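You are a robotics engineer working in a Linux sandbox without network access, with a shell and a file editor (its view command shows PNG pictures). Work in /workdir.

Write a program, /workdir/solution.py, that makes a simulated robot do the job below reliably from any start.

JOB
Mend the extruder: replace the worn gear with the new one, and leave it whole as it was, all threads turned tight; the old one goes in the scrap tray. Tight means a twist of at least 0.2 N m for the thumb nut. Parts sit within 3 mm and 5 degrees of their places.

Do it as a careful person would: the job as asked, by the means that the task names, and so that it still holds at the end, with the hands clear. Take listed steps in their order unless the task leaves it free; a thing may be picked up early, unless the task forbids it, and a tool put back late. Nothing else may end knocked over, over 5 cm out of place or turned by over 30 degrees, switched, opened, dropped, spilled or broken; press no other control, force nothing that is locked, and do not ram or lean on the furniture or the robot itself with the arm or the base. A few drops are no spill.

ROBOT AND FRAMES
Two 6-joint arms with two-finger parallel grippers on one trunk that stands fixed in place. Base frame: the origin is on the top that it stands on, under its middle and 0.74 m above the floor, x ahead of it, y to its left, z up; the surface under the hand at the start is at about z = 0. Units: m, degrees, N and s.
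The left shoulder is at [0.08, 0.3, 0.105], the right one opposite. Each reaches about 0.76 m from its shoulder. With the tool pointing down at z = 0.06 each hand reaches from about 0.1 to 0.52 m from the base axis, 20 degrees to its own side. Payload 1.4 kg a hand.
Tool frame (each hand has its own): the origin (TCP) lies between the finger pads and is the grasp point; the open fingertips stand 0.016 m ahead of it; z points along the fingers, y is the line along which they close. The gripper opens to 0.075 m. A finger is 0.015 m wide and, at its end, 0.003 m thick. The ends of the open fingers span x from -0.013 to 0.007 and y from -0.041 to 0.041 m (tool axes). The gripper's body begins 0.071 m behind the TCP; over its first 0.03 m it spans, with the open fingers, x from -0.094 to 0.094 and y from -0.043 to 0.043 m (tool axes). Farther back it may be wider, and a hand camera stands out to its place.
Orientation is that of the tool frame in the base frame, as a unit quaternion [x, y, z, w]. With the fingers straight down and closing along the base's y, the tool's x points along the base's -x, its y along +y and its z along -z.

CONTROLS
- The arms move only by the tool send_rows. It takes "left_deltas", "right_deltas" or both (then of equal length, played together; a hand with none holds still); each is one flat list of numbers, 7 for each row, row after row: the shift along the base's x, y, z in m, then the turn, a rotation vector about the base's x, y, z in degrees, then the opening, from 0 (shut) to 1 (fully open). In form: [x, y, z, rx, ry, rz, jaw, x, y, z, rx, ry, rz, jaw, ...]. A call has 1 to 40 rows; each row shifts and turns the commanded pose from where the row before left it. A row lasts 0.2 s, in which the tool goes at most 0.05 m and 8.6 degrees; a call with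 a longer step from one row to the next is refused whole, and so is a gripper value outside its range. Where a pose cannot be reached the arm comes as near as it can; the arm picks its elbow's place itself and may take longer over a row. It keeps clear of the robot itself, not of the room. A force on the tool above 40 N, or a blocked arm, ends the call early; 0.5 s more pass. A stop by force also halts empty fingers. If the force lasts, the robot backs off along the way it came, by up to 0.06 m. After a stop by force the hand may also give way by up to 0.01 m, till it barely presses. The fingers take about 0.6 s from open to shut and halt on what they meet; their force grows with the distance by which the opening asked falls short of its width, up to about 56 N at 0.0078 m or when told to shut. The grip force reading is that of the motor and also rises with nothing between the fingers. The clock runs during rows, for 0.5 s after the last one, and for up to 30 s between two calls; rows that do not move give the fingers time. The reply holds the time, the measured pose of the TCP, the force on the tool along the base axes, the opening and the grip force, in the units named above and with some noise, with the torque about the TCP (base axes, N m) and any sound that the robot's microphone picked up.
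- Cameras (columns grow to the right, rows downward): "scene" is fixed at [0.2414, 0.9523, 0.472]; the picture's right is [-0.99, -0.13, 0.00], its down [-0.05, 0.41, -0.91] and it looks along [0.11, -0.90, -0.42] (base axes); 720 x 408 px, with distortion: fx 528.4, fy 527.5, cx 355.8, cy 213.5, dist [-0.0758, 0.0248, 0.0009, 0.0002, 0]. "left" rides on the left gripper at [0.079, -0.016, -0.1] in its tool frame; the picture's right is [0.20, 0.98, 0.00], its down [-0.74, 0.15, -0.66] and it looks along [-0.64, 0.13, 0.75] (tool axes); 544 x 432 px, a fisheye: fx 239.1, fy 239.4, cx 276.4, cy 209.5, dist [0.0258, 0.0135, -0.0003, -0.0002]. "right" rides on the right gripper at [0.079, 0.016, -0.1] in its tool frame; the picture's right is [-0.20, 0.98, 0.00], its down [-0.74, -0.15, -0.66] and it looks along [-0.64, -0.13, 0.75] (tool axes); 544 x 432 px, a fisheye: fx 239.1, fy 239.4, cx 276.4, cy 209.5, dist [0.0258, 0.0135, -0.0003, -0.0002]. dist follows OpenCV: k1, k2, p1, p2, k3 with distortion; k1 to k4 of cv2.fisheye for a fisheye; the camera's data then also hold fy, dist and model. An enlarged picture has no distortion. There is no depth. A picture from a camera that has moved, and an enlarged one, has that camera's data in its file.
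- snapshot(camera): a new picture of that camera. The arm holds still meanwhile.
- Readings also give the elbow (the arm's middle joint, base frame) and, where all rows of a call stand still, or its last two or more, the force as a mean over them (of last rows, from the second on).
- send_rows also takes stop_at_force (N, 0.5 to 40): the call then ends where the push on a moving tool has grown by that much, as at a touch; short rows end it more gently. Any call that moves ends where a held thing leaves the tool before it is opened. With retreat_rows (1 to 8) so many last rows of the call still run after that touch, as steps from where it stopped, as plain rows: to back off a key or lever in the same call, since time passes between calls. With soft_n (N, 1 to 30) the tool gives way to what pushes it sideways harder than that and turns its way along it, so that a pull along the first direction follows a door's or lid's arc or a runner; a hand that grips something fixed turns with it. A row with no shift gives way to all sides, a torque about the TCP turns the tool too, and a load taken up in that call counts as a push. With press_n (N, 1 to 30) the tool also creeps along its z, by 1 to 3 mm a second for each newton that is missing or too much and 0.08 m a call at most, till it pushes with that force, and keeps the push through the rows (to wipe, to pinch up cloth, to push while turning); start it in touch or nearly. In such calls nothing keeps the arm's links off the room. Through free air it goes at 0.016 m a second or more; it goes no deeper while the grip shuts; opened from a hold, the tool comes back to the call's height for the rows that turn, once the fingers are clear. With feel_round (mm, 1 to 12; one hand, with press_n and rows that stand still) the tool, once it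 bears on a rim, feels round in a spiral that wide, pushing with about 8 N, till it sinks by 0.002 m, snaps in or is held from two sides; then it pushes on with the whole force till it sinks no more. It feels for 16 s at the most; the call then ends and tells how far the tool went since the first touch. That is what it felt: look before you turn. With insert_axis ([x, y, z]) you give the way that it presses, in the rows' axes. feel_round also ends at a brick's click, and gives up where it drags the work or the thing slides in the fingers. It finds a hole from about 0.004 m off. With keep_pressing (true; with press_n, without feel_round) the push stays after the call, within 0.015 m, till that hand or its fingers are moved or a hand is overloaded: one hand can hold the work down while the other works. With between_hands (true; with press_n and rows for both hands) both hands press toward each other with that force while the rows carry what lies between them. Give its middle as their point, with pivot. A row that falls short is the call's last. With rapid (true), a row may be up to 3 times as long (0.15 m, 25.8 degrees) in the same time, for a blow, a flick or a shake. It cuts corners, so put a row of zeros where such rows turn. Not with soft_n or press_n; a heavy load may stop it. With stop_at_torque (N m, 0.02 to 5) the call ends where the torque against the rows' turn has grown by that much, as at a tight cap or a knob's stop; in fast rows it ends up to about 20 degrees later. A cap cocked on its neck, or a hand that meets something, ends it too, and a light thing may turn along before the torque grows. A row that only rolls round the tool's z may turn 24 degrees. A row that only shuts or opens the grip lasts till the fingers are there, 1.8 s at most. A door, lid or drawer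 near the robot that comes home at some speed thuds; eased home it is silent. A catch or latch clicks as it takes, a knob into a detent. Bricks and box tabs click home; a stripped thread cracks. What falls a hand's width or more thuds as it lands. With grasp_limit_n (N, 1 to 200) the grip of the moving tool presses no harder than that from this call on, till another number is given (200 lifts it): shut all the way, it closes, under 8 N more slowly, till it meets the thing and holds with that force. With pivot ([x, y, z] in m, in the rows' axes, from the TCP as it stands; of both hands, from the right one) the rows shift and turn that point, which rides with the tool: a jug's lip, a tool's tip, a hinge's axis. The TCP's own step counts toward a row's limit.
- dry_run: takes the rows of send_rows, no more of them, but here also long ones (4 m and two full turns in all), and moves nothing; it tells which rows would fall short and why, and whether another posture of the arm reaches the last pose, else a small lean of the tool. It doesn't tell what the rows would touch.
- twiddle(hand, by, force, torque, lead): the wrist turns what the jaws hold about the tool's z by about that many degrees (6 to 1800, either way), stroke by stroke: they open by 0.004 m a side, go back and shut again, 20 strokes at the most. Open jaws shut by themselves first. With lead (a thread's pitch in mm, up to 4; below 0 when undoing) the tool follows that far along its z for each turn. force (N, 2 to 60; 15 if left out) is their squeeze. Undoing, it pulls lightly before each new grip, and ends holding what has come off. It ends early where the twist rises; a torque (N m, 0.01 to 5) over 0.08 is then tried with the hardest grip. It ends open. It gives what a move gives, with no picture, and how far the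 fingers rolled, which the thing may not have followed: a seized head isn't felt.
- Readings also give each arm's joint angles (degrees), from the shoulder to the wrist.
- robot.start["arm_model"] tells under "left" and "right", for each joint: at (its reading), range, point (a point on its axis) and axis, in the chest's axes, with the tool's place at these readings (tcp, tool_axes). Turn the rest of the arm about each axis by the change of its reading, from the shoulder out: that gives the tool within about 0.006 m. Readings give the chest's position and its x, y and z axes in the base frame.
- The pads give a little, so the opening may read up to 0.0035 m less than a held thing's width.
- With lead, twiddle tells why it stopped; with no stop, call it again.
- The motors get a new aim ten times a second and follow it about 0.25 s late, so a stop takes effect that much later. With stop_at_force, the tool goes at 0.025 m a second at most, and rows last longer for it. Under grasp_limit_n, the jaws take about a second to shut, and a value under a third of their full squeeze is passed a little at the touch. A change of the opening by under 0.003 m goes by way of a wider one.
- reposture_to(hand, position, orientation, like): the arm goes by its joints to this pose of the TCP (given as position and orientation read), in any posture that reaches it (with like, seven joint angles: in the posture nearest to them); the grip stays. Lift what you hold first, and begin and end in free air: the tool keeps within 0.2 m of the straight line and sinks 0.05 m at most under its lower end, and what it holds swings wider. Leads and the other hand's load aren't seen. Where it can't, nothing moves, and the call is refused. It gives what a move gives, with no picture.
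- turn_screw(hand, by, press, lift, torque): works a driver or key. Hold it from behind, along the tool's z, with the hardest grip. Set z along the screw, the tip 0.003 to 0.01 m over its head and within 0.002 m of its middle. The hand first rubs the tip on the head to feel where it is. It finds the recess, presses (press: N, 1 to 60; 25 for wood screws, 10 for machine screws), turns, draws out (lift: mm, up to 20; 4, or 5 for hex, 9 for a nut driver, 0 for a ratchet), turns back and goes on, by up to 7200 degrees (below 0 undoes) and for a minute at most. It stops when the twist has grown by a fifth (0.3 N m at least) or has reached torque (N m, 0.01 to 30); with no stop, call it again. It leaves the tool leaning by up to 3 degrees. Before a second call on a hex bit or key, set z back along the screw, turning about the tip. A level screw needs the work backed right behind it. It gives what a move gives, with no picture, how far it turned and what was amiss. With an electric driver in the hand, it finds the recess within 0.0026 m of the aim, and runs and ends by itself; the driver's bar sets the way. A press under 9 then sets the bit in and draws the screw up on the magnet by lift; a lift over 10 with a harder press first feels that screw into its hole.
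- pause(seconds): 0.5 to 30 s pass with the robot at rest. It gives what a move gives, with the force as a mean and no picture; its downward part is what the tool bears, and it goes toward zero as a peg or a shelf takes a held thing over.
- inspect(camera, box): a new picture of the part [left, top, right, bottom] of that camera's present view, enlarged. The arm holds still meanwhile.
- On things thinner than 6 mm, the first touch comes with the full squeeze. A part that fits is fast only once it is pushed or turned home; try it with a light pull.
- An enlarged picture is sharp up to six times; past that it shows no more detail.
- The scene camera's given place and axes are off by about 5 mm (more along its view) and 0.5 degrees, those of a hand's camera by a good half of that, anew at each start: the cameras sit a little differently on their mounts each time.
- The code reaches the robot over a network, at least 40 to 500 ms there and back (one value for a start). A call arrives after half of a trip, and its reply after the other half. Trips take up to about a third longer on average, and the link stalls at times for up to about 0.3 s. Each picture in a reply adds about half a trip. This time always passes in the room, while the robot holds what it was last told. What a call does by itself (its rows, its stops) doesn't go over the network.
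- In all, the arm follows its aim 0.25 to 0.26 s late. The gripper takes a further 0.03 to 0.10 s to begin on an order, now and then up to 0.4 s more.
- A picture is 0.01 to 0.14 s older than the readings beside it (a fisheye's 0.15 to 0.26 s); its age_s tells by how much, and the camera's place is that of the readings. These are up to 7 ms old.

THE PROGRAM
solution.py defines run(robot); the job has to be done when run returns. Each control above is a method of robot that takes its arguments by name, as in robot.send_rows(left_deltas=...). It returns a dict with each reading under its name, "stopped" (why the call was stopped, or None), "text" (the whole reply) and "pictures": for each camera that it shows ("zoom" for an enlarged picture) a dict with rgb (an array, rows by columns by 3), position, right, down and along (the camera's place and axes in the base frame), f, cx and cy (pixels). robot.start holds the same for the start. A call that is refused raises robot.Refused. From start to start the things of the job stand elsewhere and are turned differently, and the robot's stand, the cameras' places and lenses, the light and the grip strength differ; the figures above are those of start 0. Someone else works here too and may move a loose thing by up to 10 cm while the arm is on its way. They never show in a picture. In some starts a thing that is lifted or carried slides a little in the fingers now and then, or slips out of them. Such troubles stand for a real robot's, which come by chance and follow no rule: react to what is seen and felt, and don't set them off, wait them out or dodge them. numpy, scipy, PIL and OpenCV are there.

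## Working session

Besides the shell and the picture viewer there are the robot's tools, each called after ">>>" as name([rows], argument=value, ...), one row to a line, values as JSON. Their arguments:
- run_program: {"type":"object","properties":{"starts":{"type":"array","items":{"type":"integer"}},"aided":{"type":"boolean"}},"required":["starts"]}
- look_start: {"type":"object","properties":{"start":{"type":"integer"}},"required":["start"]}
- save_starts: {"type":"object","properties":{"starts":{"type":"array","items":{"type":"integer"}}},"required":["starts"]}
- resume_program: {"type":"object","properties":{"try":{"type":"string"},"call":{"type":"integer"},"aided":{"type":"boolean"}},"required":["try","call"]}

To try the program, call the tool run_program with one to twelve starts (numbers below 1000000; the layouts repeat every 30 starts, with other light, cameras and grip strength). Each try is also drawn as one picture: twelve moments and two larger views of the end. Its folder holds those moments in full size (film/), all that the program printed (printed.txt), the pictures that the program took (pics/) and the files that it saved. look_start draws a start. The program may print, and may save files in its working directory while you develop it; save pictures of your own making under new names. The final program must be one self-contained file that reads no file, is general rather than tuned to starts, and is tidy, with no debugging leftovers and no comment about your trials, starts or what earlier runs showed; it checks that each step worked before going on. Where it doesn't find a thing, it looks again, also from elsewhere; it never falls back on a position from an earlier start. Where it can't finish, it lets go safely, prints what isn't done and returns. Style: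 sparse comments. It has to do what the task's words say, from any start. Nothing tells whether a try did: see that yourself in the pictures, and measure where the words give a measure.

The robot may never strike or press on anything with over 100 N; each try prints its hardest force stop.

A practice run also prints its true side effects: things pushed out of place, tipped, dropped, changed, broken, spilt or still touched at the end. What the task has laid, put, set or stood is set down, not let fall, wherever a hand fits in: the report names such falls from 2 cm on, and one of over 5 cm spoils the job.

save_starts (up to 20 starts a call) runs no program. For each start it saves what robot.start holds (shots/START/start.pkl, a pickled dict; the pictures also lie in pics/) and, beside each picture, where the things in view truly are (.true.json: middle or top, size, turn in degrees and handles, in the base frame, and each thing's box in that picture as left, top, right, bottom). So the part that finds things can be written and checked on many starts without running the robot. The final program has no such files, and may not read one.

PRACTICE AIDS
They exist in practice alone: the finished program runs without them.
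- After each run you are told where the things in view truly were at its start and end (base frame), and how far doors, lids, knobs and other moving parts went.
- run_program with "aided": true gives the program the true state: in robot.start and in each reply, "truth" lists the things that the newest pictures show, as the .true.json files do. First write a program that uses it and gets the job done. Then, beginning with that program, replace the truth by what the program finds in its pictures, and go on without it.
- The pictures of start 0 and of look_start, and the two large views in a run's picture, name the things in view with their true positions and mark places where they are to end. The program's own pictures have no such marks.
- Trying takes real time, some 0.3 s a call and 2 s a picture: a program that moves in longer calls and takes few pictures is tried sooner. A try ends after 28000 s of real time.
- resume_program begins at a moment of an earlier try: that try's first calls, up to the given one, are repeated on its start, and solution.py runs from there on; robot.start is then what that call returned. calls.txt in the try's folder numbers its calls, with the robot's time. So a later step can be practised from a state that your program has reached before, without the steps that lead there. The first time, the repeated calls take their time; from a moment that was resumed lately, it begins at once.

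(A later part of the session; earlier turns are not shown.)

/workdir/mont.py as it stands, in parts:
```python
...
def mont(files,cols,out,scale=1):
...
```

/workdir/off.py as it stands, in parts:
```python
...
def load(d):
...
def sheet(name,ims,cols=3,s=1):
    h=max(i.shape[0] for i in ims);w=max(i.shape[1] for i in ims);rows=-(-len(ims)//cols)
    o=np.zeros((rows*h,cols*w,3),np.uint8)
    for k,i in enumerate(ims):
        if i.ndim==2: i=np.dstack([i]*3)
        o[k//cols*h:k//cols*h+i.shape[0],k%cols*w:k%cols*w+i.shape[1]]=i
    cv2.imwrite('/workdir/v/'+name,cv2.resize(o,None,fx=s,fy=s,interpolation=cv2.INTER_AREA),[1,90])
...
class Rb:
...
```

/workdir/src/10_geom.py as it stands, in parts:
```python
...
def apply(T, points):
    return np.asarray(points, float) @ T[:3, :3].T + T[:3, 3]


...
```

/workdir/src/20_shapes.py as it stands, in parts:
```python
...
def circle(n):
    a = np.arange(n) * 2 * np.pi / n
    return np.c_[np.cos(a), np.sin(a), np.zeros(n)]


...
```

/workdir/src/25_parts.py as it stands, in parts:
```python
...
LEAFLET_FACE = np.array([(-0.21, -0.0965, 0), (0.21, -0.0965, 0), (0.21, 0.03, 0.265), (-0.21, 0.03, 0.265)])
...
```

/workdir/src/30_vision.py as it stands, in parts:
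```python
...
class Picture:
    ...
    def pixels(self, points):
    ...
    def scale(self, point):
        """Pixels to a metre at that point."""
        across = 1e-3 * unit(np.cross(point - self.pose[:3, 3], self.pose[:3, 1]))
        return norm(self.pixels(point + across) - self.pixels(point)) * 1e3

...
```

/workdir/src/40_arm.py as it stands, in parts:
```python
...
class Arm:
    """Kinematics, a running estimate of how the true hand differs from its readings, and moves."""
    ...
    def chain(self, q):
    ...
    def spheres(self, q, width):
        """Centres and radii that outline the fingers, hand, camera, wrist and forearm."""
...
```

```bash
cd /workdir && cat src/70_job.py; cat ex7.py build.sh dev_head.py devlog.py
```

```text
# ---------------------------------------------------------------- the job

THREAD_PITCH = 0.001
ENTRY = 0.006
FIRM, HARDEST = 35, 200
ALL_ROUND = range(0, 360, 15)


class Repair(Bench):
    def holds(self, part):
        return -0.004 < self.arm.width - part.width < 0.002

    def check_hold(self):
        """See how the part lies in the fingers."""
        arm, part = self.arm, self.held
        if not self.holds(part):
            raise Failure(f'the {part.name} has left the fingers')
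        guess = arm.tool @ self.in_hand
        picture = arm.picture(part.surroundings(guess, 0.009))
        fit = match(picture, part.shapes, [guess], spread((6, 0.7, 7), (1.5, 14, 0 if part.round else 1.5)))
        dev_draw(fit, 'held')  #DEV
        dev('held', part.name, f'{fit.quality:.2f}', fit.count, fmt(gap(inv(guess) @ fit.pose, np.eye(4))))  #DEV
        if fit.quality < 0.55:
            raise Failure(f'cannot see how the {part.name} lies in the fingers')
        self.in_hand = inv(arm.tool) @ fit.pose
        dev_truth(self, part, fit.pose)  #DEV

    def grasps(self, part, T, pitch):
        yaws = ALL_ROUND if part.round else (0, 180)
        return [T @ grasp_pose(part.hold * UP, yaw, pitch) for yaw in yaws]

    def placings(self, T, yaws):
        """Tool poses that bring the held part to T, turned about its own axis by each of the yaws."""
        return [T @ pose(about_z(yaw)) @ inv(self.in_hand) for yaw in yaws]

    def plan_grasp(self, part):
        """A way to hold the part that suits both where it is and its seat."""
        blocks, seat, best = self.obstacles(part), self.extruder @ part.seat, (-np.inf, None)
        pitches = [self.stroke_range(part)[0]] if part in self.nuts else (0, 8, 15, 25)
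        for pitch in pitches:
            here, there = self.grasps(part, part.pose, pitch), self.grasps(part, seat, pitch)
            for a, b in [(here, there)] if part.round else zip(np.array(here)[:, None], np.array(there)[:, None]):
                ease, T = self.easiest(a, 0.03, blocks, part.opening)
                ease += self.easiest(b, part.depth + 0.01, blocks, part.opening)[0] - pitch / 60
                if ease > best[0]:
                    best = ease, T
        if best[1] is None:
            raise Failure(f'no room to grasp the {part.name}')
        return inv(part.pose) @ best[1]

    def take(self, part):
        self.held, part.mounted = part, False
        if part.round:
            part.pose = part.pose @ pose(about_z(heading(-(inv(part.pose) @ self.arm.tool)[:, 0])))
        self.in_hand = inv(self.arm.tool) @ part.pose

    def pick(self, part):
        arm = self.arm
        grasp, rise = self.plan_grasp(part), part.depth + 0.01 if part.mounted else 0.03
        arm.grip(part.opening)
        self.travel(self.leaning(above(part.pose @ grasp, 0.04)))
        if part.mounted:
            self.look()
        elif not self.measure(part):
            raise Failure(f'the {part.name} is not where it was')
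        T = part.pose @ grasp
        arm.steer(T, [0.02])
        if not arm.line(T, stop_at_force=20):
            raise Failure(f'the fingers met something on their way to the {part.name}')
        arm.grip(0, grasp_limit_n=FIRM)
        dev('gripped', arm.width, fmt(gap(arm.tool, T)), arm.force)  #DEV
        if not self.holds(part):
            raise Failure(f'the fingers missed the {part.name}')
        self.take(part)
        arm.line(above(T, rise), 0.005)
        self.check_hold()

    def release(self, T, rise=0.03):
        arm, part = self.arm, self.held
        part.pose = arm.tool @ self.in_hand
        arm.line(pose(T, (*T[:2, 3], arm.tool[2, 3] - 0.0005)))
        arm.grip(part.opening)
        self.held = None
        arm.line(above(T, rise))

    def free_spots(self, part):
        arm, blocks, centre = self.arm, self.obstacles(), self.extruder[:3, 3]
        spots = centre + np.array(list(itertools.product(*[np.arange(-0.3, 0.31, 0.02)] * 2, [0])))
        room = np.min([block.distance(spots + h * UP) for block in blocks for h in (0.004, 0.1)], 0) - norm(part.hull[0, :2])
        reach = np.linalg.norm(spots - arm.foot, axis=1)
        cost = np.linalg.norm(spots - centre, axis=1) + 3 * np.maximum(0.05 - room, 0) + 2 * np.maximum(np.abs(reach - 0.29) - 0.06, 0)
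        return [spots[i] for i in np.argsort(cost) if room[i] > 0.02 and spots[i, 0] > 0.08]

    def set_down(self, place, blocks):
        """Stand the held part on the place, if the hand can get there."""
        arm, part = self.arm, self.held
        goal = pose(p=place + part.half_height * UP)
        T = self.easiest(self.placings(goal, ALL_ROUND), 0.03, blocks, part.opening)[1]
        if T is None:
            return False
        goal = T @ self.in_hand
        self.travel(self.leaning(above(T, 0.04)))
        self.check_hold()
        T = goal @ inv(self.in_hand)
        arm.line(above(T, 0.006), 0.006)
        if not arm.lower(T, 0.006, -0.012):
            raise Failure(f'nothing bears the {part.name}')
        self.release(T)
        part.pose = standing(part.pose, goal[2, 3])
        self.measure(part)
        return True

    def park(self):
        blocks = self.obstacles()
        if not any(self.set_down(spot, blocks) for spot in self.free_spots(self.held)):
            raise Failure(f'no free place for the {self.held.name}')

    def enter(self, T):
        """Lead the held part onto the end of its stud or shaft; T is the tool's pose with the part seated."""
        arm, part = self.arm, self.held
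        seat = T @ self.in_hand

        def entered():
            return (arm.tool @ self.in_hand)[2, 3] < seat[2, 3] + part.depth - 0.0036

        self.travel(self.leaning(above(T, part.depth + 0.012)))
        for offset in [np.zeros(3), np.zeros(3), *0.0012 * circle(4)]:
            for heights in ((0.007, 0.004), (0.0015,)):
                self.look()
                self.check_hold()
                T = shifted(seat, offset) @ inv(self.in_hand)
                arm.steer(above(T, part.depth), heights)
            arm.lower(above(T, part.depth), 0.0015, -ENTRY)
            for radius in (0.0012, 0.002):
                if not entered():
                    arm.wiggle(radius)
                    dev('wiggled', fmt(gap(arm.tool, above(T, part.depth))), arm.force)  #DEV
            if entered():
                self.check_hold()
            if entered():
                return seat @ inv(self.in_hand)
            arm.line(above(T, part.depth + 0.01))
        raise Failure(f'the {part.name} does not go on')

    def check_seat(self, part):
        """Make sure by eye that a part that was let go on the extruder sits in its place."""
        seat = self.extruder @ part.seat
        self.look(part)
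        if not self.measure(part):
            raise Failure(f'the {part.name} is not on its seat')
        dev('seated', fmt(gap(part.pose, seat)))  #DEV
        if norm(gap(part.pose, seat)[:3]) > 0.002 or tilt(part.pose) > 3:
            raise Failure(f'the {part.name} does not sit right')
        part.pose = standing(part.pose, seat[2, 3])

    def slide_on(self, part):
        arm = self.arm
        self.pick(part)
        poses = self.placings(self.extruder @ part.seat, ALL_ROUND if part.round else [0])
        T = self.easiest(poses, part.depth + 0.008, self.obstacles(), part.opening)[1]
        if T is None:
            raise Failure(f'the {part.name} lies badly in the fingers')
        T = self.enter(T)
        if not arm.lower(T, part.depth - ENTRY, 0.002, 0.005):
            arm.lower(T, 0.002, -0.004)
        self.release(T, part.depth + 0.008)
        part.mounted = True
        self.check_seat(part)

    def stroke_range(self, nut):
        """The pitch of the tool and the yaws through which it can turn this nut."""
        point = apply(self.extruder @ nut.seat, nut.hold * UP)
        blocks, facing, best = self.obstacles(nut), heading(point - self.arm.foot), (0, 0, [])
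        for pitch in (0, 4, 8, 12):
            fits = [(facing + roll, self.ease(grasp_pose(point, facing + roll, pitch), 0.022, blocks, 0.04) is not None)
                    for roll in range(-119, 120, 14)]
            for ok, group in itertools.groupby(fits, lambda fit: fit[1]):
                yaws = [yaw for yaw, _ in group]
                if ok and len(yaws) - pitch / 3 > best[0]:
                    best = len(yaws) - pitch / 3, pitch, yaws
        if len(best[2]) < 4:
            raise Failure(f'no room to turn the {nut.name}')
        return best[1:]

    def unscrew(self, nut):
        arm, strokes = self.arm, Strokes(self, nut)
        arm.grip(nut.opening)
        self.travel(self.leaning(strokes.at(0, 0.03)))
        self.look()
        arm.steer(strokes.at(0), (0.015, 0))
        while True:
            arm.grip(0, grasp_limit_n=FIRM, rest=0)
            if not self.holds(nut) or strokes.height > nut.depth:
                raise Failure(f'the {nut.name} does not come off')
            arm.follow(strokes.path(1, THREAD_PITCH), turn=16)
            strokes.height += strokes.sweep / 360 * THREAD_PITCH
            dev(f'{strokes.height*1000:.1f}', arm.width, arm.force, arm.moment, fmt(gap(arm.tool, strokes.at(strokes.sweep))))  #DEV
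            if strokes.height > 0.0045:
                nut.pose, before = above(strokes.seat, strokes.height), arm.tool
                arm.line(strokes.at(strokes.sweep, 0.005))
                dev('pull', arm.force, fmt(gap(arm.tool, before)))  #DEV
                if arm.tool[2, 3] - before[2, 3] > 0.003 and self.holds(nut):
                    break
                arm.line(strokes.at(strokes.sweep), rest=0)
            arm.follow([nut.opening] + strokes.path(-1), turn=16)
        nut.pose = arm.tool @ inv(before) @ nut.pose
        self.take(nut)
        arm.line(strokes.at(strokes.sweep, 0.022 - strokes.height))
        self.check_hold()

    def screw_on(self, nut):
        arm, strokes = self.arm, Strokes(self, nut)
        self.pick(nut)
        upright = pose(p=strokes.seat[:3, 3])
        T = self.enter(self.placings(upright, [strokes.first + strokes.sweep])[0])
        strokes.height = (arm.tool @ self.in_hand)[2, 3] - upright[2, 3]
        dev('thread starts', strokes.height)  #DEV
        poses = self.placings(above(upright, strokes.height - 0.002), strokes.first + strokes.angles[::-1])
        arm.line(poses[0])
        arm.follow(arm.path(poses), turn=16)
        self.held, nut.mounted = None, True
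        idle = []
        while strokes.height > -0.003:
            strokes.height -= (strokes.sweep - strokes.angle()) / 360 * THREAD_PITCH
            arm.follow([nut.opening] + strokes.path(1, start=strokes.angle()), turn=16)
            if len(idle) > 2 and idle[-1] - np.median(idle[:-1]) > 0.15:
                if self.tighten(strokes, np.median(idle[:-1])):
                    break
                idle.pop()
                continue
            arm.grip(0, grasp_limit_n=FIRM, rest=0)
            free = arm.follow(strokes.path(-1, 2 * THREAD_PITCH), turn=16, stop_at_torque=0.3)
            idle.append(strokes.torque(0) if free else 1.0)
            dev(f'{strokes.height*1000:.1f}', arm.width, arm.force, arm.moment, fmt(gap(arm.tool, strokes.at(0))), idle[-1])  #DEV
        else:
            raise Failure(f'the {nut.name} does not get tight')
        arm.grip(nut.opening)
        arm.line(strokes.at(strokes.angle(), 0.02))
        nut.pose = strokes.seat
        self.check_seat(nut)

    def tighten(self, strokes, idle):
        self.arm.grip(0, grasp_limit_n=HARDEST)
        torques = [0.0]
        for angle in np.arange(strokes.sweep - 8, max(0, strokes.sweep - 120), -5):
            self.arm.line(strokes.at(angle))
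            torques.append(strokes.torque(angle) - idle)
            dev('tighten', angle, self.arm.width, self.arm.force, self.arm.moment, f'{strokes.angle() - angle:.2f} {torques[-1]:.2f}')  #DEV
            if min(torques[-2:]) > 0.4:
                return True
        return np.mean(torques[-3:]) > 0.3


class Strokes:
    """The hand's poses as it turns a thumb nut; angles run from 0 to sweep, the way that undoes it."""

    def __init__(self, job, nut):
        self.arm, self.seat, self.hold, self.height = job.arm, job.extruder @ nut.seat, nut.hold, 0.0
        self.pitch, yaws = job.stroke_range(nut)
        dev('strokes', self.pitch, len(yaws))  #DEV
        self.first, self.sweep, self.angles = yaws[0], yaws[-1] - yaws[0], np.array(yaws) - yaws[0]

    def at(self, angle, lift=0.0):
        point = self.seat[:3, 3] + (self.hold + max(self.height, 0) + lift) * UP
        return grasp_pose(point, self.first + angle, self.pitch)

    def angle(self):
        middle = self.sweep / 2
        return (heading(-self.arm.tool[:, 0]) - self.first - middle + 180) % 360 - 180 + middle

    def path(self, way, lead=0.0, start=-1):
        angles = self.angles[self.angles > start][::way]
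        return self.arm.path(self.at(angle, (angle - angles[0]) / 360 * lead) for angle in angles)

    def torque(self, angle):
        """The twist on the nut, from the motors' reading and from how far the soft wrist lags behind angle."""
        return (self.arm.moment[2] + (self.angle() - angle) / 6.5) / 2


def run(robot):
    j=Repair(robot);dev_survey(j);arm=j.arm
    try:
        j.calibrate()
        for nut in j.nuts: j.unscrew(nut);j.park()
        j.pick(j.cover);j.park()
        j.pick(j.worn)
        if not j.set_down(apply(j.tray,TRAY_FLOOR*UP),j.obstacles(j.tray)): print('TRAY OUT OF REACH');j.park()
        dev_state(j,'open')
        j.slide_on(j.new);j.slide_on(j.cover);dev_state(j,'cover')
        for nut in j.nuts: j.screw_on(nut)
        print('RESULT done')
    except Failure as e:
        print('RESULT',e)
        robot.pause(seconds=2);robot.snapshot(camera=arm.side);robot.snapshot(camera='scene')
#!/bin/bash
cat src/*.py dev_head.py "$@" devlog.py > solution.py; python3 -m py_compile solution.py; date
_FITS = []
def fmt(g):
    return '[' + ' '.join(f'{v:.2f}' for v in np.r_[g[:3] * 1000, np.degrees(g[3:])]) + ']'
def dev(*a):
    if not _R: return print(*a)
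    with open('dev.txt', 'a') as f: print(f'[{len(_R[0]._log)-1}]', *a, file=f)
_R = []
def dev_fit(fit):
    pass
def dev_draw(fit, name):
    if not hasattr(fit, 'debug'): return
    seen, good = fit.debug; k = 0; ims = []
    for p, P, n, found, sc, w in seen:
        im = np.clip(p.rgb[..., ::-1], 0, 255).astype(np.uint8).copy()
        for u in p.pixels(apply(fit.pose, P)):
            cv2.circle(im, tuple(int(x) for x in np.round(u * 16)), 14, (0, 255, 0) if good[k] else (0, 0, 255), -1, cv2.LINE_AA, 4); k += 1
        cv2.drawContours(im, cv2.findContours(p.hidden, cv2.RETR_LIST, cv2.CHAIN_APPROX_SIMPLE)[0], -1, (255, 255, 0), 1)
        cv2.putText(im, f'{fit.quality:.2f} {fit.count}', (5, 35), 0, 0.6, (255, 255, 255), 1)
        _FITS.append(0)
        cv2.imwrite(f'f{len(_FITS):03d}_{len(_R[0]._log)-1 if _R else 0}_{name}.jpg', im)
def dev_truth(job, part, T):
    tr = _R[0]._log[-1][2].get('truth')
    if not tr: return
    key = 'nut' if 'nut' in part.name else part.name
    c = [t for t in tr if key in t['name'] and 'centre' in t]
    if not c: return dev('  no truth')
    t = min(c, key=lambda t: norm(t['centre'] - T[:3, 3]))
    dev('  truth', part.name, 'est-true', np.round((T[:3, 3] - t['centre']) * 1000, 1), 'tilt', round(tilt(T), 1), t['tilt'])
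def dev_state(job, tag):
    import copy
    d = copy.copy(job.__dict__); d.pop('robot')
    keep = [(a.robot, a.lens) for a in job.arms]
    for a in job.arms: a.robot = a.lens = None
    scene = d.pop('scene', None)
    _pk.dump(d, open(f'state_{tag}.pkl', 'wb')) if False else open(f'state_{tag}.txt', 'w').write(repr(_flat(job)))
    for a, k in zip(job.arms, keep): a.robot, a.lens = k
    dev('STATE', tag)
def _flat(job):
    L = lambda x: None if x is None else np.asarray(x).tolist()
    a = job.arm
    return dict(side=a.side, arm={k: L(getattr(a, k)) for k in ('errors', 'doubt', 'anchor', 'aim', 'mount', 'zero', 'points', 'axes', 'home')}, jaw=float(a.jaw),
                job={k: L(getattr(job, k)) for k in ('extruder', 'tray', 'leaflet', 'in_hand')}, held=job.held and job.parts.index(job.held),
                parts=[(L(p.pose), p.mounted) for p in job.parts], call=len(_R[0]._log) - 1)
def dev_restore(job, d):
    A = lambda x: None if x is None else np.array(x)
    job.arm = a = job.arms[d['side'] == 'right']
    for k, v in d['arm'].items(): setattr(a, k, A(v))
    a.jaw = d['jaw']
    for k, v in d['job'].items(): setattr(job, k, A(v))
    job.held = None if d['held'] is None else job.parts[d['held']]
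    for p, (T, m) in zip(job.parts, d['parts']): p.pose, p.mounted = A(T), m
def dev_survey(job):
    T = {t['name']: t for t in job.robot.start['truth'] if 'centre' in t}
    P = lambda n, z=0: pose(about_z(T[n]['yaw']), T[n]['centre'][:2] + [z])
    job.extruder, job.tray, job.leaflet = P('extruder cover'), P('scrap tray'), P('leaflet')
    for p in job.parts: p.pose = job.extruder @ p.seat
    job.new.pose = P('new gear', .0105)
    job.arm = job.arms[int(job.extruder[1, 3] < 0.01)]

import pickle as _pk, time as _tm
class _Logged:
    def __init__(self, robot):
        self._r = robot; self.start = robot.start; self.Refused = robot.Refused
        if 'left' not in self.start['pictures']:
            self.start['pictures'] = {c: robot.snapshot(camera=c)['pictures'][c] for c in ('scene', 'left', 'right')}
        self._log = [('start', {}, self._slim(robot.start))]
    def _slim(self, o):
        o = dict(o)
        if o.get('pictures'):
            o['pictures'] = {k: {a: b for a, b in p.items() if a != 'rgb'} for k, p in o['pictures'].items()}
        return o
    def __getattr__(self, name):
        if name.startswith('__'): raise AttributeError(name)
        f = getattr(self._r, name)
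        def g(**kw):
            o = f(**kw)
            self._log.append((name, kw, self._slim(o)))
            return o
        return g
    def _save(self):
        _pk.dump(self._log, open('log.pkl', 'wb'))
_run = run
def run(robot):
    r = _Logged(robot); _R.append(r)
    try:
        _run(r)
    finally:
        r._save()
```

```bash
cd /workdir && cat off.py mont.py st.py; ls shots; ls shots/0 shots/0/pics; cat shots/0/pics/*scene.true.json | python3 -c "import json,sys; [print(t) for t in json.load(sys.stdin)]" | cut -c1-400
```

```text
import os
os.environ['OMP_NUM_THREADS']=os.environ['OPENBLAS_NUM_THREADS']='1'
import glob,pickle,json,time,sys
for f in sorted(glob.glob('/workdir/src/*.py'))+['/workdir/dev_head.py']: exec(compile(open(f).read(),f,'exec'))
from mont import mont
np.set_printoptions(precision=2,suppress=True,linewidth=170)
def load(d):
    log=pickle.load(open(d+'/log.pkl','rb'));files=[f for f in sorted(glob.glob(d+'/pics/*.png'),key=lambda f:int(f.split('/')[-1].split('_')[0])) if '/000_' not in f]
    n=sum(1 for _,_,o in log[1:] if o.get('pictures'));files=files[-n:]
    out={};last=log[0][2];k=0
    for i,(name,kw,o) in enumerate(log):
        if i==0: continue
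        if 'left_position' in o: last=o
        if o.get('pictures'):
            p=dict(list(o['pictures'].values())[0]);p['file']=files[k];p['camera']=kw['camera'];p['last']=last;p['call']=i
            out[int(files[k].split('/')[-1].split('_')[0])]=p;k+=1
    return log,out
def pic(p):
    return Picture({**p,'rgb':cv2.imread(p['file'])[...,::-1].copy()})
def mask(picture,tool,width):
    margin = 2 + 0.0007 * picture.scale(tool[:3, 3])
    for hull in finger_hulls(width): picture.hidden |= picture.silhouette(apply(tool, hull), margin)
def overlay(fit,gamma=1,k=1):
    seen,good=fit.debug;i=0;ims=[]
    for p,P,n,found,sc,w in seen:
        im=(255*np.clip(p.rgb[...,::-1]/255,0,1)**gamma).astype(np.uint8).copy()
        im=cv2.resize(im,None,fx=k,fy=k,interpolation=cv2.INTER_CUBIC)
        for u in p.pixels(apply(fit.pose,P)):
            cv2.circle(im,tuple(int(x) for x in np.round(((u+.5)*k-.5)*16)),14,(0,255,0) if good[i] else (0,0,255),-1,cv2.LINE_AA,4);i+=1
        cv2.putText(im,f'{fit.quality:.2f} {fit.count}',(5,35),0,.6,(255,255,255),1);ims.append(im)
    return ims
def sheet(name,ims,cols=3,s=1):
    h=max(i.shape[0] for i in ims);w=max(i.shape[1] for i in ims);rows=-(-len(ims)//cols)
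    o=np.zeros((rows*h,cols*w,3),np.uint8)
    for k,i in enumerate(ims):
        if i.ndim==2: i=np.dstack([i]*3)
        o[k//cols*h:k//cols*h+i.shape[0],k%cols*w:k%cols*w+i.shape[1]]=i
    cv2.imwrite('/workdir/v/'+name,cv2.resize(o,None,fx=s,fy=s,interpolation=cv2.INTER_AREA),[1,90])
def bundle(items,model,par,free,widths=(6,4,3,3,3),w0=1.):
    """items: [picture, T, sigma]"""
    import builtins
    par=dict(par)
    for width in widths:
        H=np.eye(len(free))*w0;b=np.zeros(len(free));rs=[]
        for it in items:
            p,T,sig=it[:3];ex=it[3:]
            S=model(par,*ex)
            P,uv,n,tones=visible_outline(p,S,T,());q,sc=nearest_edges(p,uv,n,tones,width)
            res=lambda T,P:((p.pixels(apply(T,P))-q)*n).sum(1)
            r=res(T,P);eye=apply(inv(T),p.pose[:3,3])
            allp=lambda S:np.concatenate([s.outline(eye)[0] for s in S if s.tone])
            A0=allp(S);idx=np.linalg.norm(P[:,None]-A0[None],axis=2).argmin(1)
            B=[]
            for k in free:
                for d in(.003,-.003):
                    A1=allp(model({**par,k:par[k]+d},*ex))
                    if len(A1)==len(A0): break
                B.append((res(T,A1[idx])-r)/d if len(A1)==len(A0) else r*0)
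            B=np.stack(B,1);A=np.stack([(res(T@twist(e*1e-5),P)-r)/1e-5 for e in np.eye(6)],1)
            w=np.sqrt(sc/(1+(r/(width*.35))**2)**2)*(np.abs(B).max(1)<80)
            A=np.vstack([A*w[:,None],np.diag(1/sig)]);B=np.vstack([B*w[:,None],np.zeros((6,len(free)))]);wr=np.r_[w*r,np.zeros(6)]
            G=np.linalg.lstsq(A,np.c_[B,wr],rcond=None)[0];Bp=B-A@G[:,:-1]
            H+=Bp.T@Bp;b+=Bp.T@wr;rs.append(r[sc>.3]);it.append(G)
        d=-np.linalg.solve(H,b)
        for it in items:
            G=it.pop();it[1]=it[1]@twist(-G@np.r_[d,1])
        for k,x in zip(free,d): par[k]+=x
    print(np.median(np.abs(np.concatenate(rs))),{k:round(float(par[k]),2) for k in free})
    return par
def show(p,S,T,gamma=1,k=1):
    f=Fit(p,S,T,spread(.0001,.0001),3);return overlay(f,gamma,k)[0]
class Rb:
    def __init__(s,n):
        s.start=pickle.load(open(f'/workdir/shots/{n}/start.pkl','rb'));s.T={};s.zooms=0
        for f in glob.glob(f'/workdir/shots/{n%30}/pics/*.true.json')+glob.glob(f'/workdir/shots/{n}/pics/*.true.json'):
            d=json.load(open(f))
            for t in (d if isinstance(d,list) else d.get('things',[])):
                c=t.get('centre',t.get('middle'))
                if c: s.T[t['name']]=pose(about_z(t.get('yaw',t.get('turn'))),c[:2]+[0])
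SHOTS=sorted(int(d.split('/')[-1]) for d in glob.glob('/workdir/shots/*'))
import cv2,numpy as np,sys
def mont(files,cols,out,scale=1):
    ims=[cv2.imread(f) if isinstance(f,str) else f for f in files]
    h=max(i.shape[0] for i in ims);w=max(i.shape[1] for i in ims)
    rows=(len(ims)+cols-1)//cols
    M=np.zeros((rows*h,cols*w,3),np.uint8)
    for k,i in enumerate(ims):
        i=i.copy()
        if isinstance(files[k],str): cv2.putText(i,files[k][-34:],(3,12),0,0.45,(0,255,255),1)
        M[k//cols*h:k//cols*h+i.shape[0],k%cols*w:k%cols*w+i.shape[1]]=i
    if scale!=1: M=cv2.resize(M,None,fx=scale,fy=scale,interpolation=cv2.INTER_AREA if scale<1 else cv2.INTER_CUBIC)
    cv2.imwrite(out,M)
if __name__=='__main__':
    mont(sys.argv[4:],int(sys.argv[2]),sys.argv[1],float(sys.argv[3]))
import sys,re,glob,numpy as np
for d in sorted(glob.glob(f'runs/{sys.argv[1]}_*'),key=lambda d:int(d.split('start')[1])):
    t=open(d+'/dev.txt').read()
    q=lambda p:np.array([float(x) for x in re.findall(p,t)] or [np.nan])
    lk,h,m=q(r'\] look (\S+)'),q(r'held \D+ (0\.\d+|1\.00) '),q(r'measure \D+ (\S+) \d+ tone')
    print(d[5:],f'look {lk.min():.2f}/{np.median(lk):.2f} held {h.min():.2f}/{np.median(h):.2f} meas {m.min():.2f}/{np.median(m):.2f}','poor',t.count('poor look'),'wig',t.count('wiggled'),'stops',t.count('stopped:'),'thread',np.round(q(r'thread starts (\S+)')*1000,1),'|',open(d+'/printed.txt').read().strip().split('\n')[-1][:70])
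0
1
10
11
12
13
14
15
16
17
18
19
2
20
21
22
23
24
25
26
27
28
29
3
30
33
34
35
36
38
39
4
42
44
45
49
5
50
51
53
54
55
57
6
65
66
7
79
8
9
shots/0:
pics
start.pkl

shots/0/pics:
000_left.json
000_left.png
000_left.true.json
000_right.json
000_right.png
000_right.true.json
000_scene.json
000_scene.png
000_scene.true.json
time_s
things
```

```bash
cd /workdir && python3 mont.py v/a.jpg 4 0.66 $(for n in 0 1 2 3 4 5 6 7 8 9 10 11 12 13 14 15 16 17 18 19; do ls shots/$n/pics/*scene.png; done)
```

```text
(no output)
```

View /workdir/v/a.jpg

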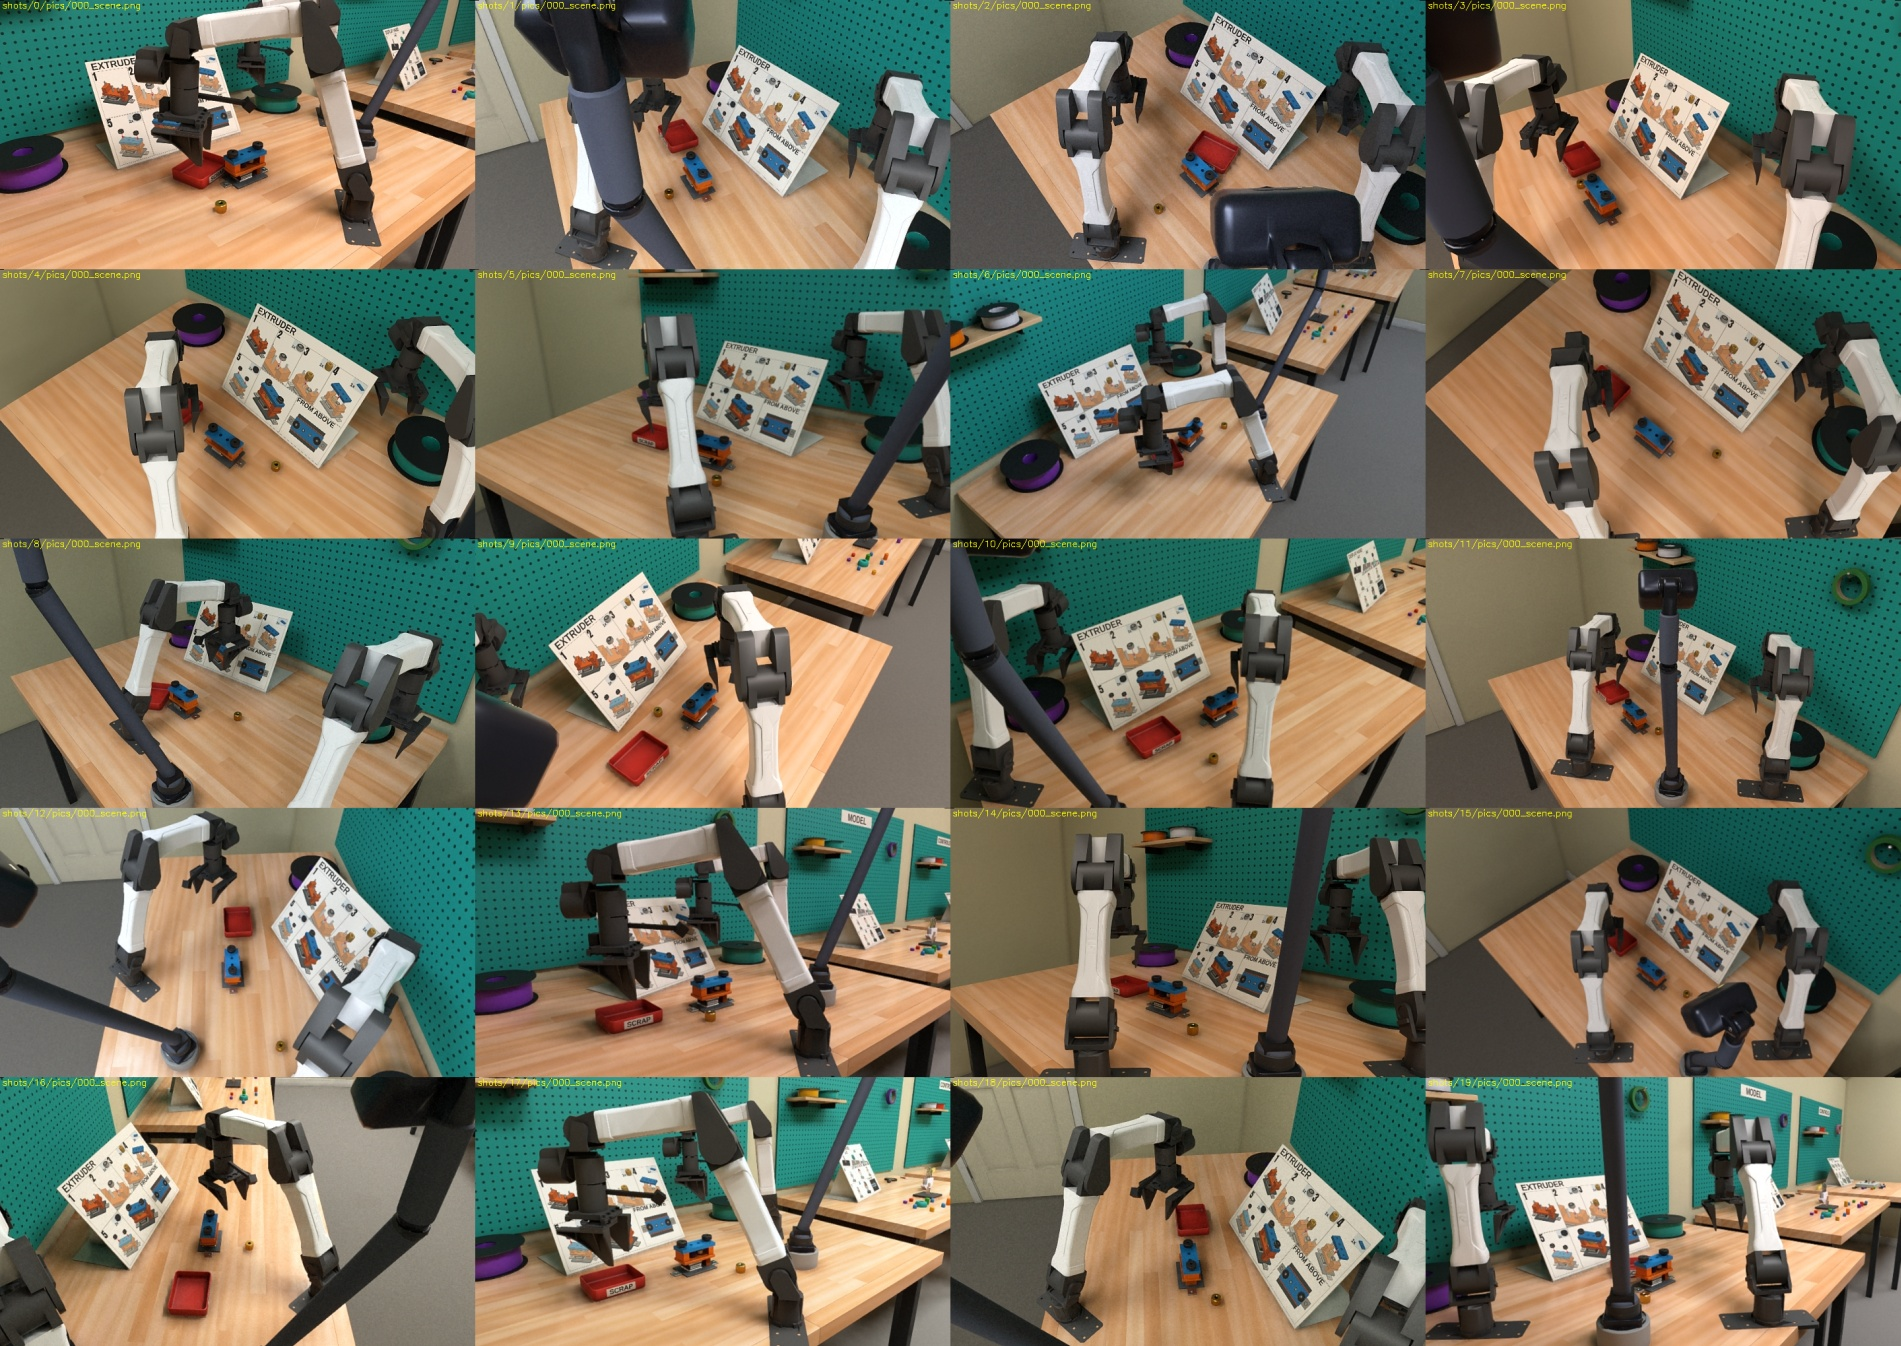

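```bash
cd /workdir && python3 -c "
import json
for t in json.load(open('shots/0/pics/000_scene.true.json'))['things']: print(str(t)[:330])"
```

```text
{'name': 'idler bearing', 'centre': [0.308, 0.167, 0.049], 'size': [0.022, 0.021, 0.009], 'yaw': -135.0, 'tilt': 0, 'foot_top_z': [0.044, 0.053], 'box': [374, 241, 385, 247]}
{'name': 'new gear', 'centre': [0.356, 0.325, 0.011], 'size': [0.025, 0.024, 0.021], 'yaw': 90.0, 'tilt': 0, 'foot_top_z': [0.0, 0.021], 'box': [325, 303, 344, 324]}
{'name': 'extruder cover', 'centre': [0.318, 0.177, 0.066], 'size': [0.104, 0.044, 0.01], 'yaw': -135.0, 'tilt': 0, 'foot_top_z': [0.061, 0.071], 'box': [338, 221, 405, 252]}
{'name': 'thumb nut', 'centre': [0.346, 0.205, 0.079], 'size': [0.027, 0.027, 0.016], 'yaw': -135.0, 'tilt': 0, 'foot_top_z': [0.071, 0.087], 'box': [344, 227, 361, 240]}
{'name': 'thumb nut', 'centre': [0.29, 0.148, 0.079], 'size': [0.027, 0.027, 0.016], 'yaw': -135.0, 'tilt': 0, 'foot_top_z': [0.071, 0.087], 'box': [382, 214, 398, 227]}
{'name': 'worn gear', 'centre': [0.327, 0.185, 0.049], 'size': [0.025, 0.024, 0.021], 'yaw': -135.0, 'tilt': 0, 'foot_top_z': [0.038, 0.059], 'box': [364, 245, 374, 255]}
{'name': 'scrap tray', 'top': [0.431, 0.176, 0.004], 'size': [0.124, 0.094], 'yaw': -116.0}
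{'name': 'filament reel', 'centre': [0.255, -0.396, 0.033], 'size': [0.2, 0.2, 0.065], 'yaw': -135.0, 'tilt': 0, 'foot_top_z': [0.0, 0.065], 'box': [380, 126, 457, 174]}
{'name': 'scrap tray', 'centre': [0.431, 0.176, 0.015], 'size': [0.13, 0.1, 0.03], 'yaw': -116.0, 'tilt': 0, 'foot_top_z': [0.0, 0.03], 'box': [260, 228, 344, 287]}
{'name': 'leaflet', 'centre': [0.578, -0.023, 0.133], 'size': [0.42, 0.193, 0.265], 'yaw': -135.0, 'tilt': 0, 'foot_top_z': [0.0, 0.265], 'box': [127, 72, 365, 259]}
```

```bash
cd /workdir && cat > t13.py <<'E'
exec(open('off.py').read())
ims=[]
for n in (30,33,34,35,36,38,39,42,44,45,49,50):
    r=Rb(n);p=Picture(r.start['pictures']['scene']);im=p.rgb[...,::-1].astype(np.uint8).copy()
    L=r.T['leaflet']
    cv2.polylines(im,[np.rint(p.pixels(apply(L,LEAFLET_FACE))).astype(np.int32)],True,(0,0,255),1)
    for s in ('left','right'):
        a=Arm(r,s);j=a.chain(a.q)[1]
        for c in [a.foot,*j]:
            cv2.circle(im,tuple(int(v) for v in p.pixels(c)),int(p.scale(c)*.045),(0,255,0),1)
        C,R=a.spheres(a.q,a.width)
        for c,rr in zip(C[:-6],R): cv2.circle(im,tuple(int(v) for v in p.pixels(c)),int(p.scale(c)*rr),(0,255,255),1)
    cv2.putText(im,str(n),(5,20),0,.7,(255,255,255),2);ims.append(im)
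sheet('a.jpg',ims,3,.9)
print(j, a.foot)
E
python3 t13.py; python3 - <<'E'
exec(open('/workdir/off.py').read())
fs=[]
for n in range(0,30,1):
    r=Rb(n);fs.append(f"shots/{n}/pics/000_{'left' if r.T['extruder cover'][1,3]>.01 else 'right'}.png")
mont(fs,6,'v/b.jpg',.58)
E
```

```text
[[ 0.06 -0.3   0.06]
 [ 0.08 -0.3   0.1 ]
 [ 0.19 -0.3   0.34]
 [ 0.44 -0.3   0.37]
 [ 0.48 -0.3   0.3 ]
 [ 0.44 -0.3   0.26]] [ 0.06 -0.3   0.  ]
```

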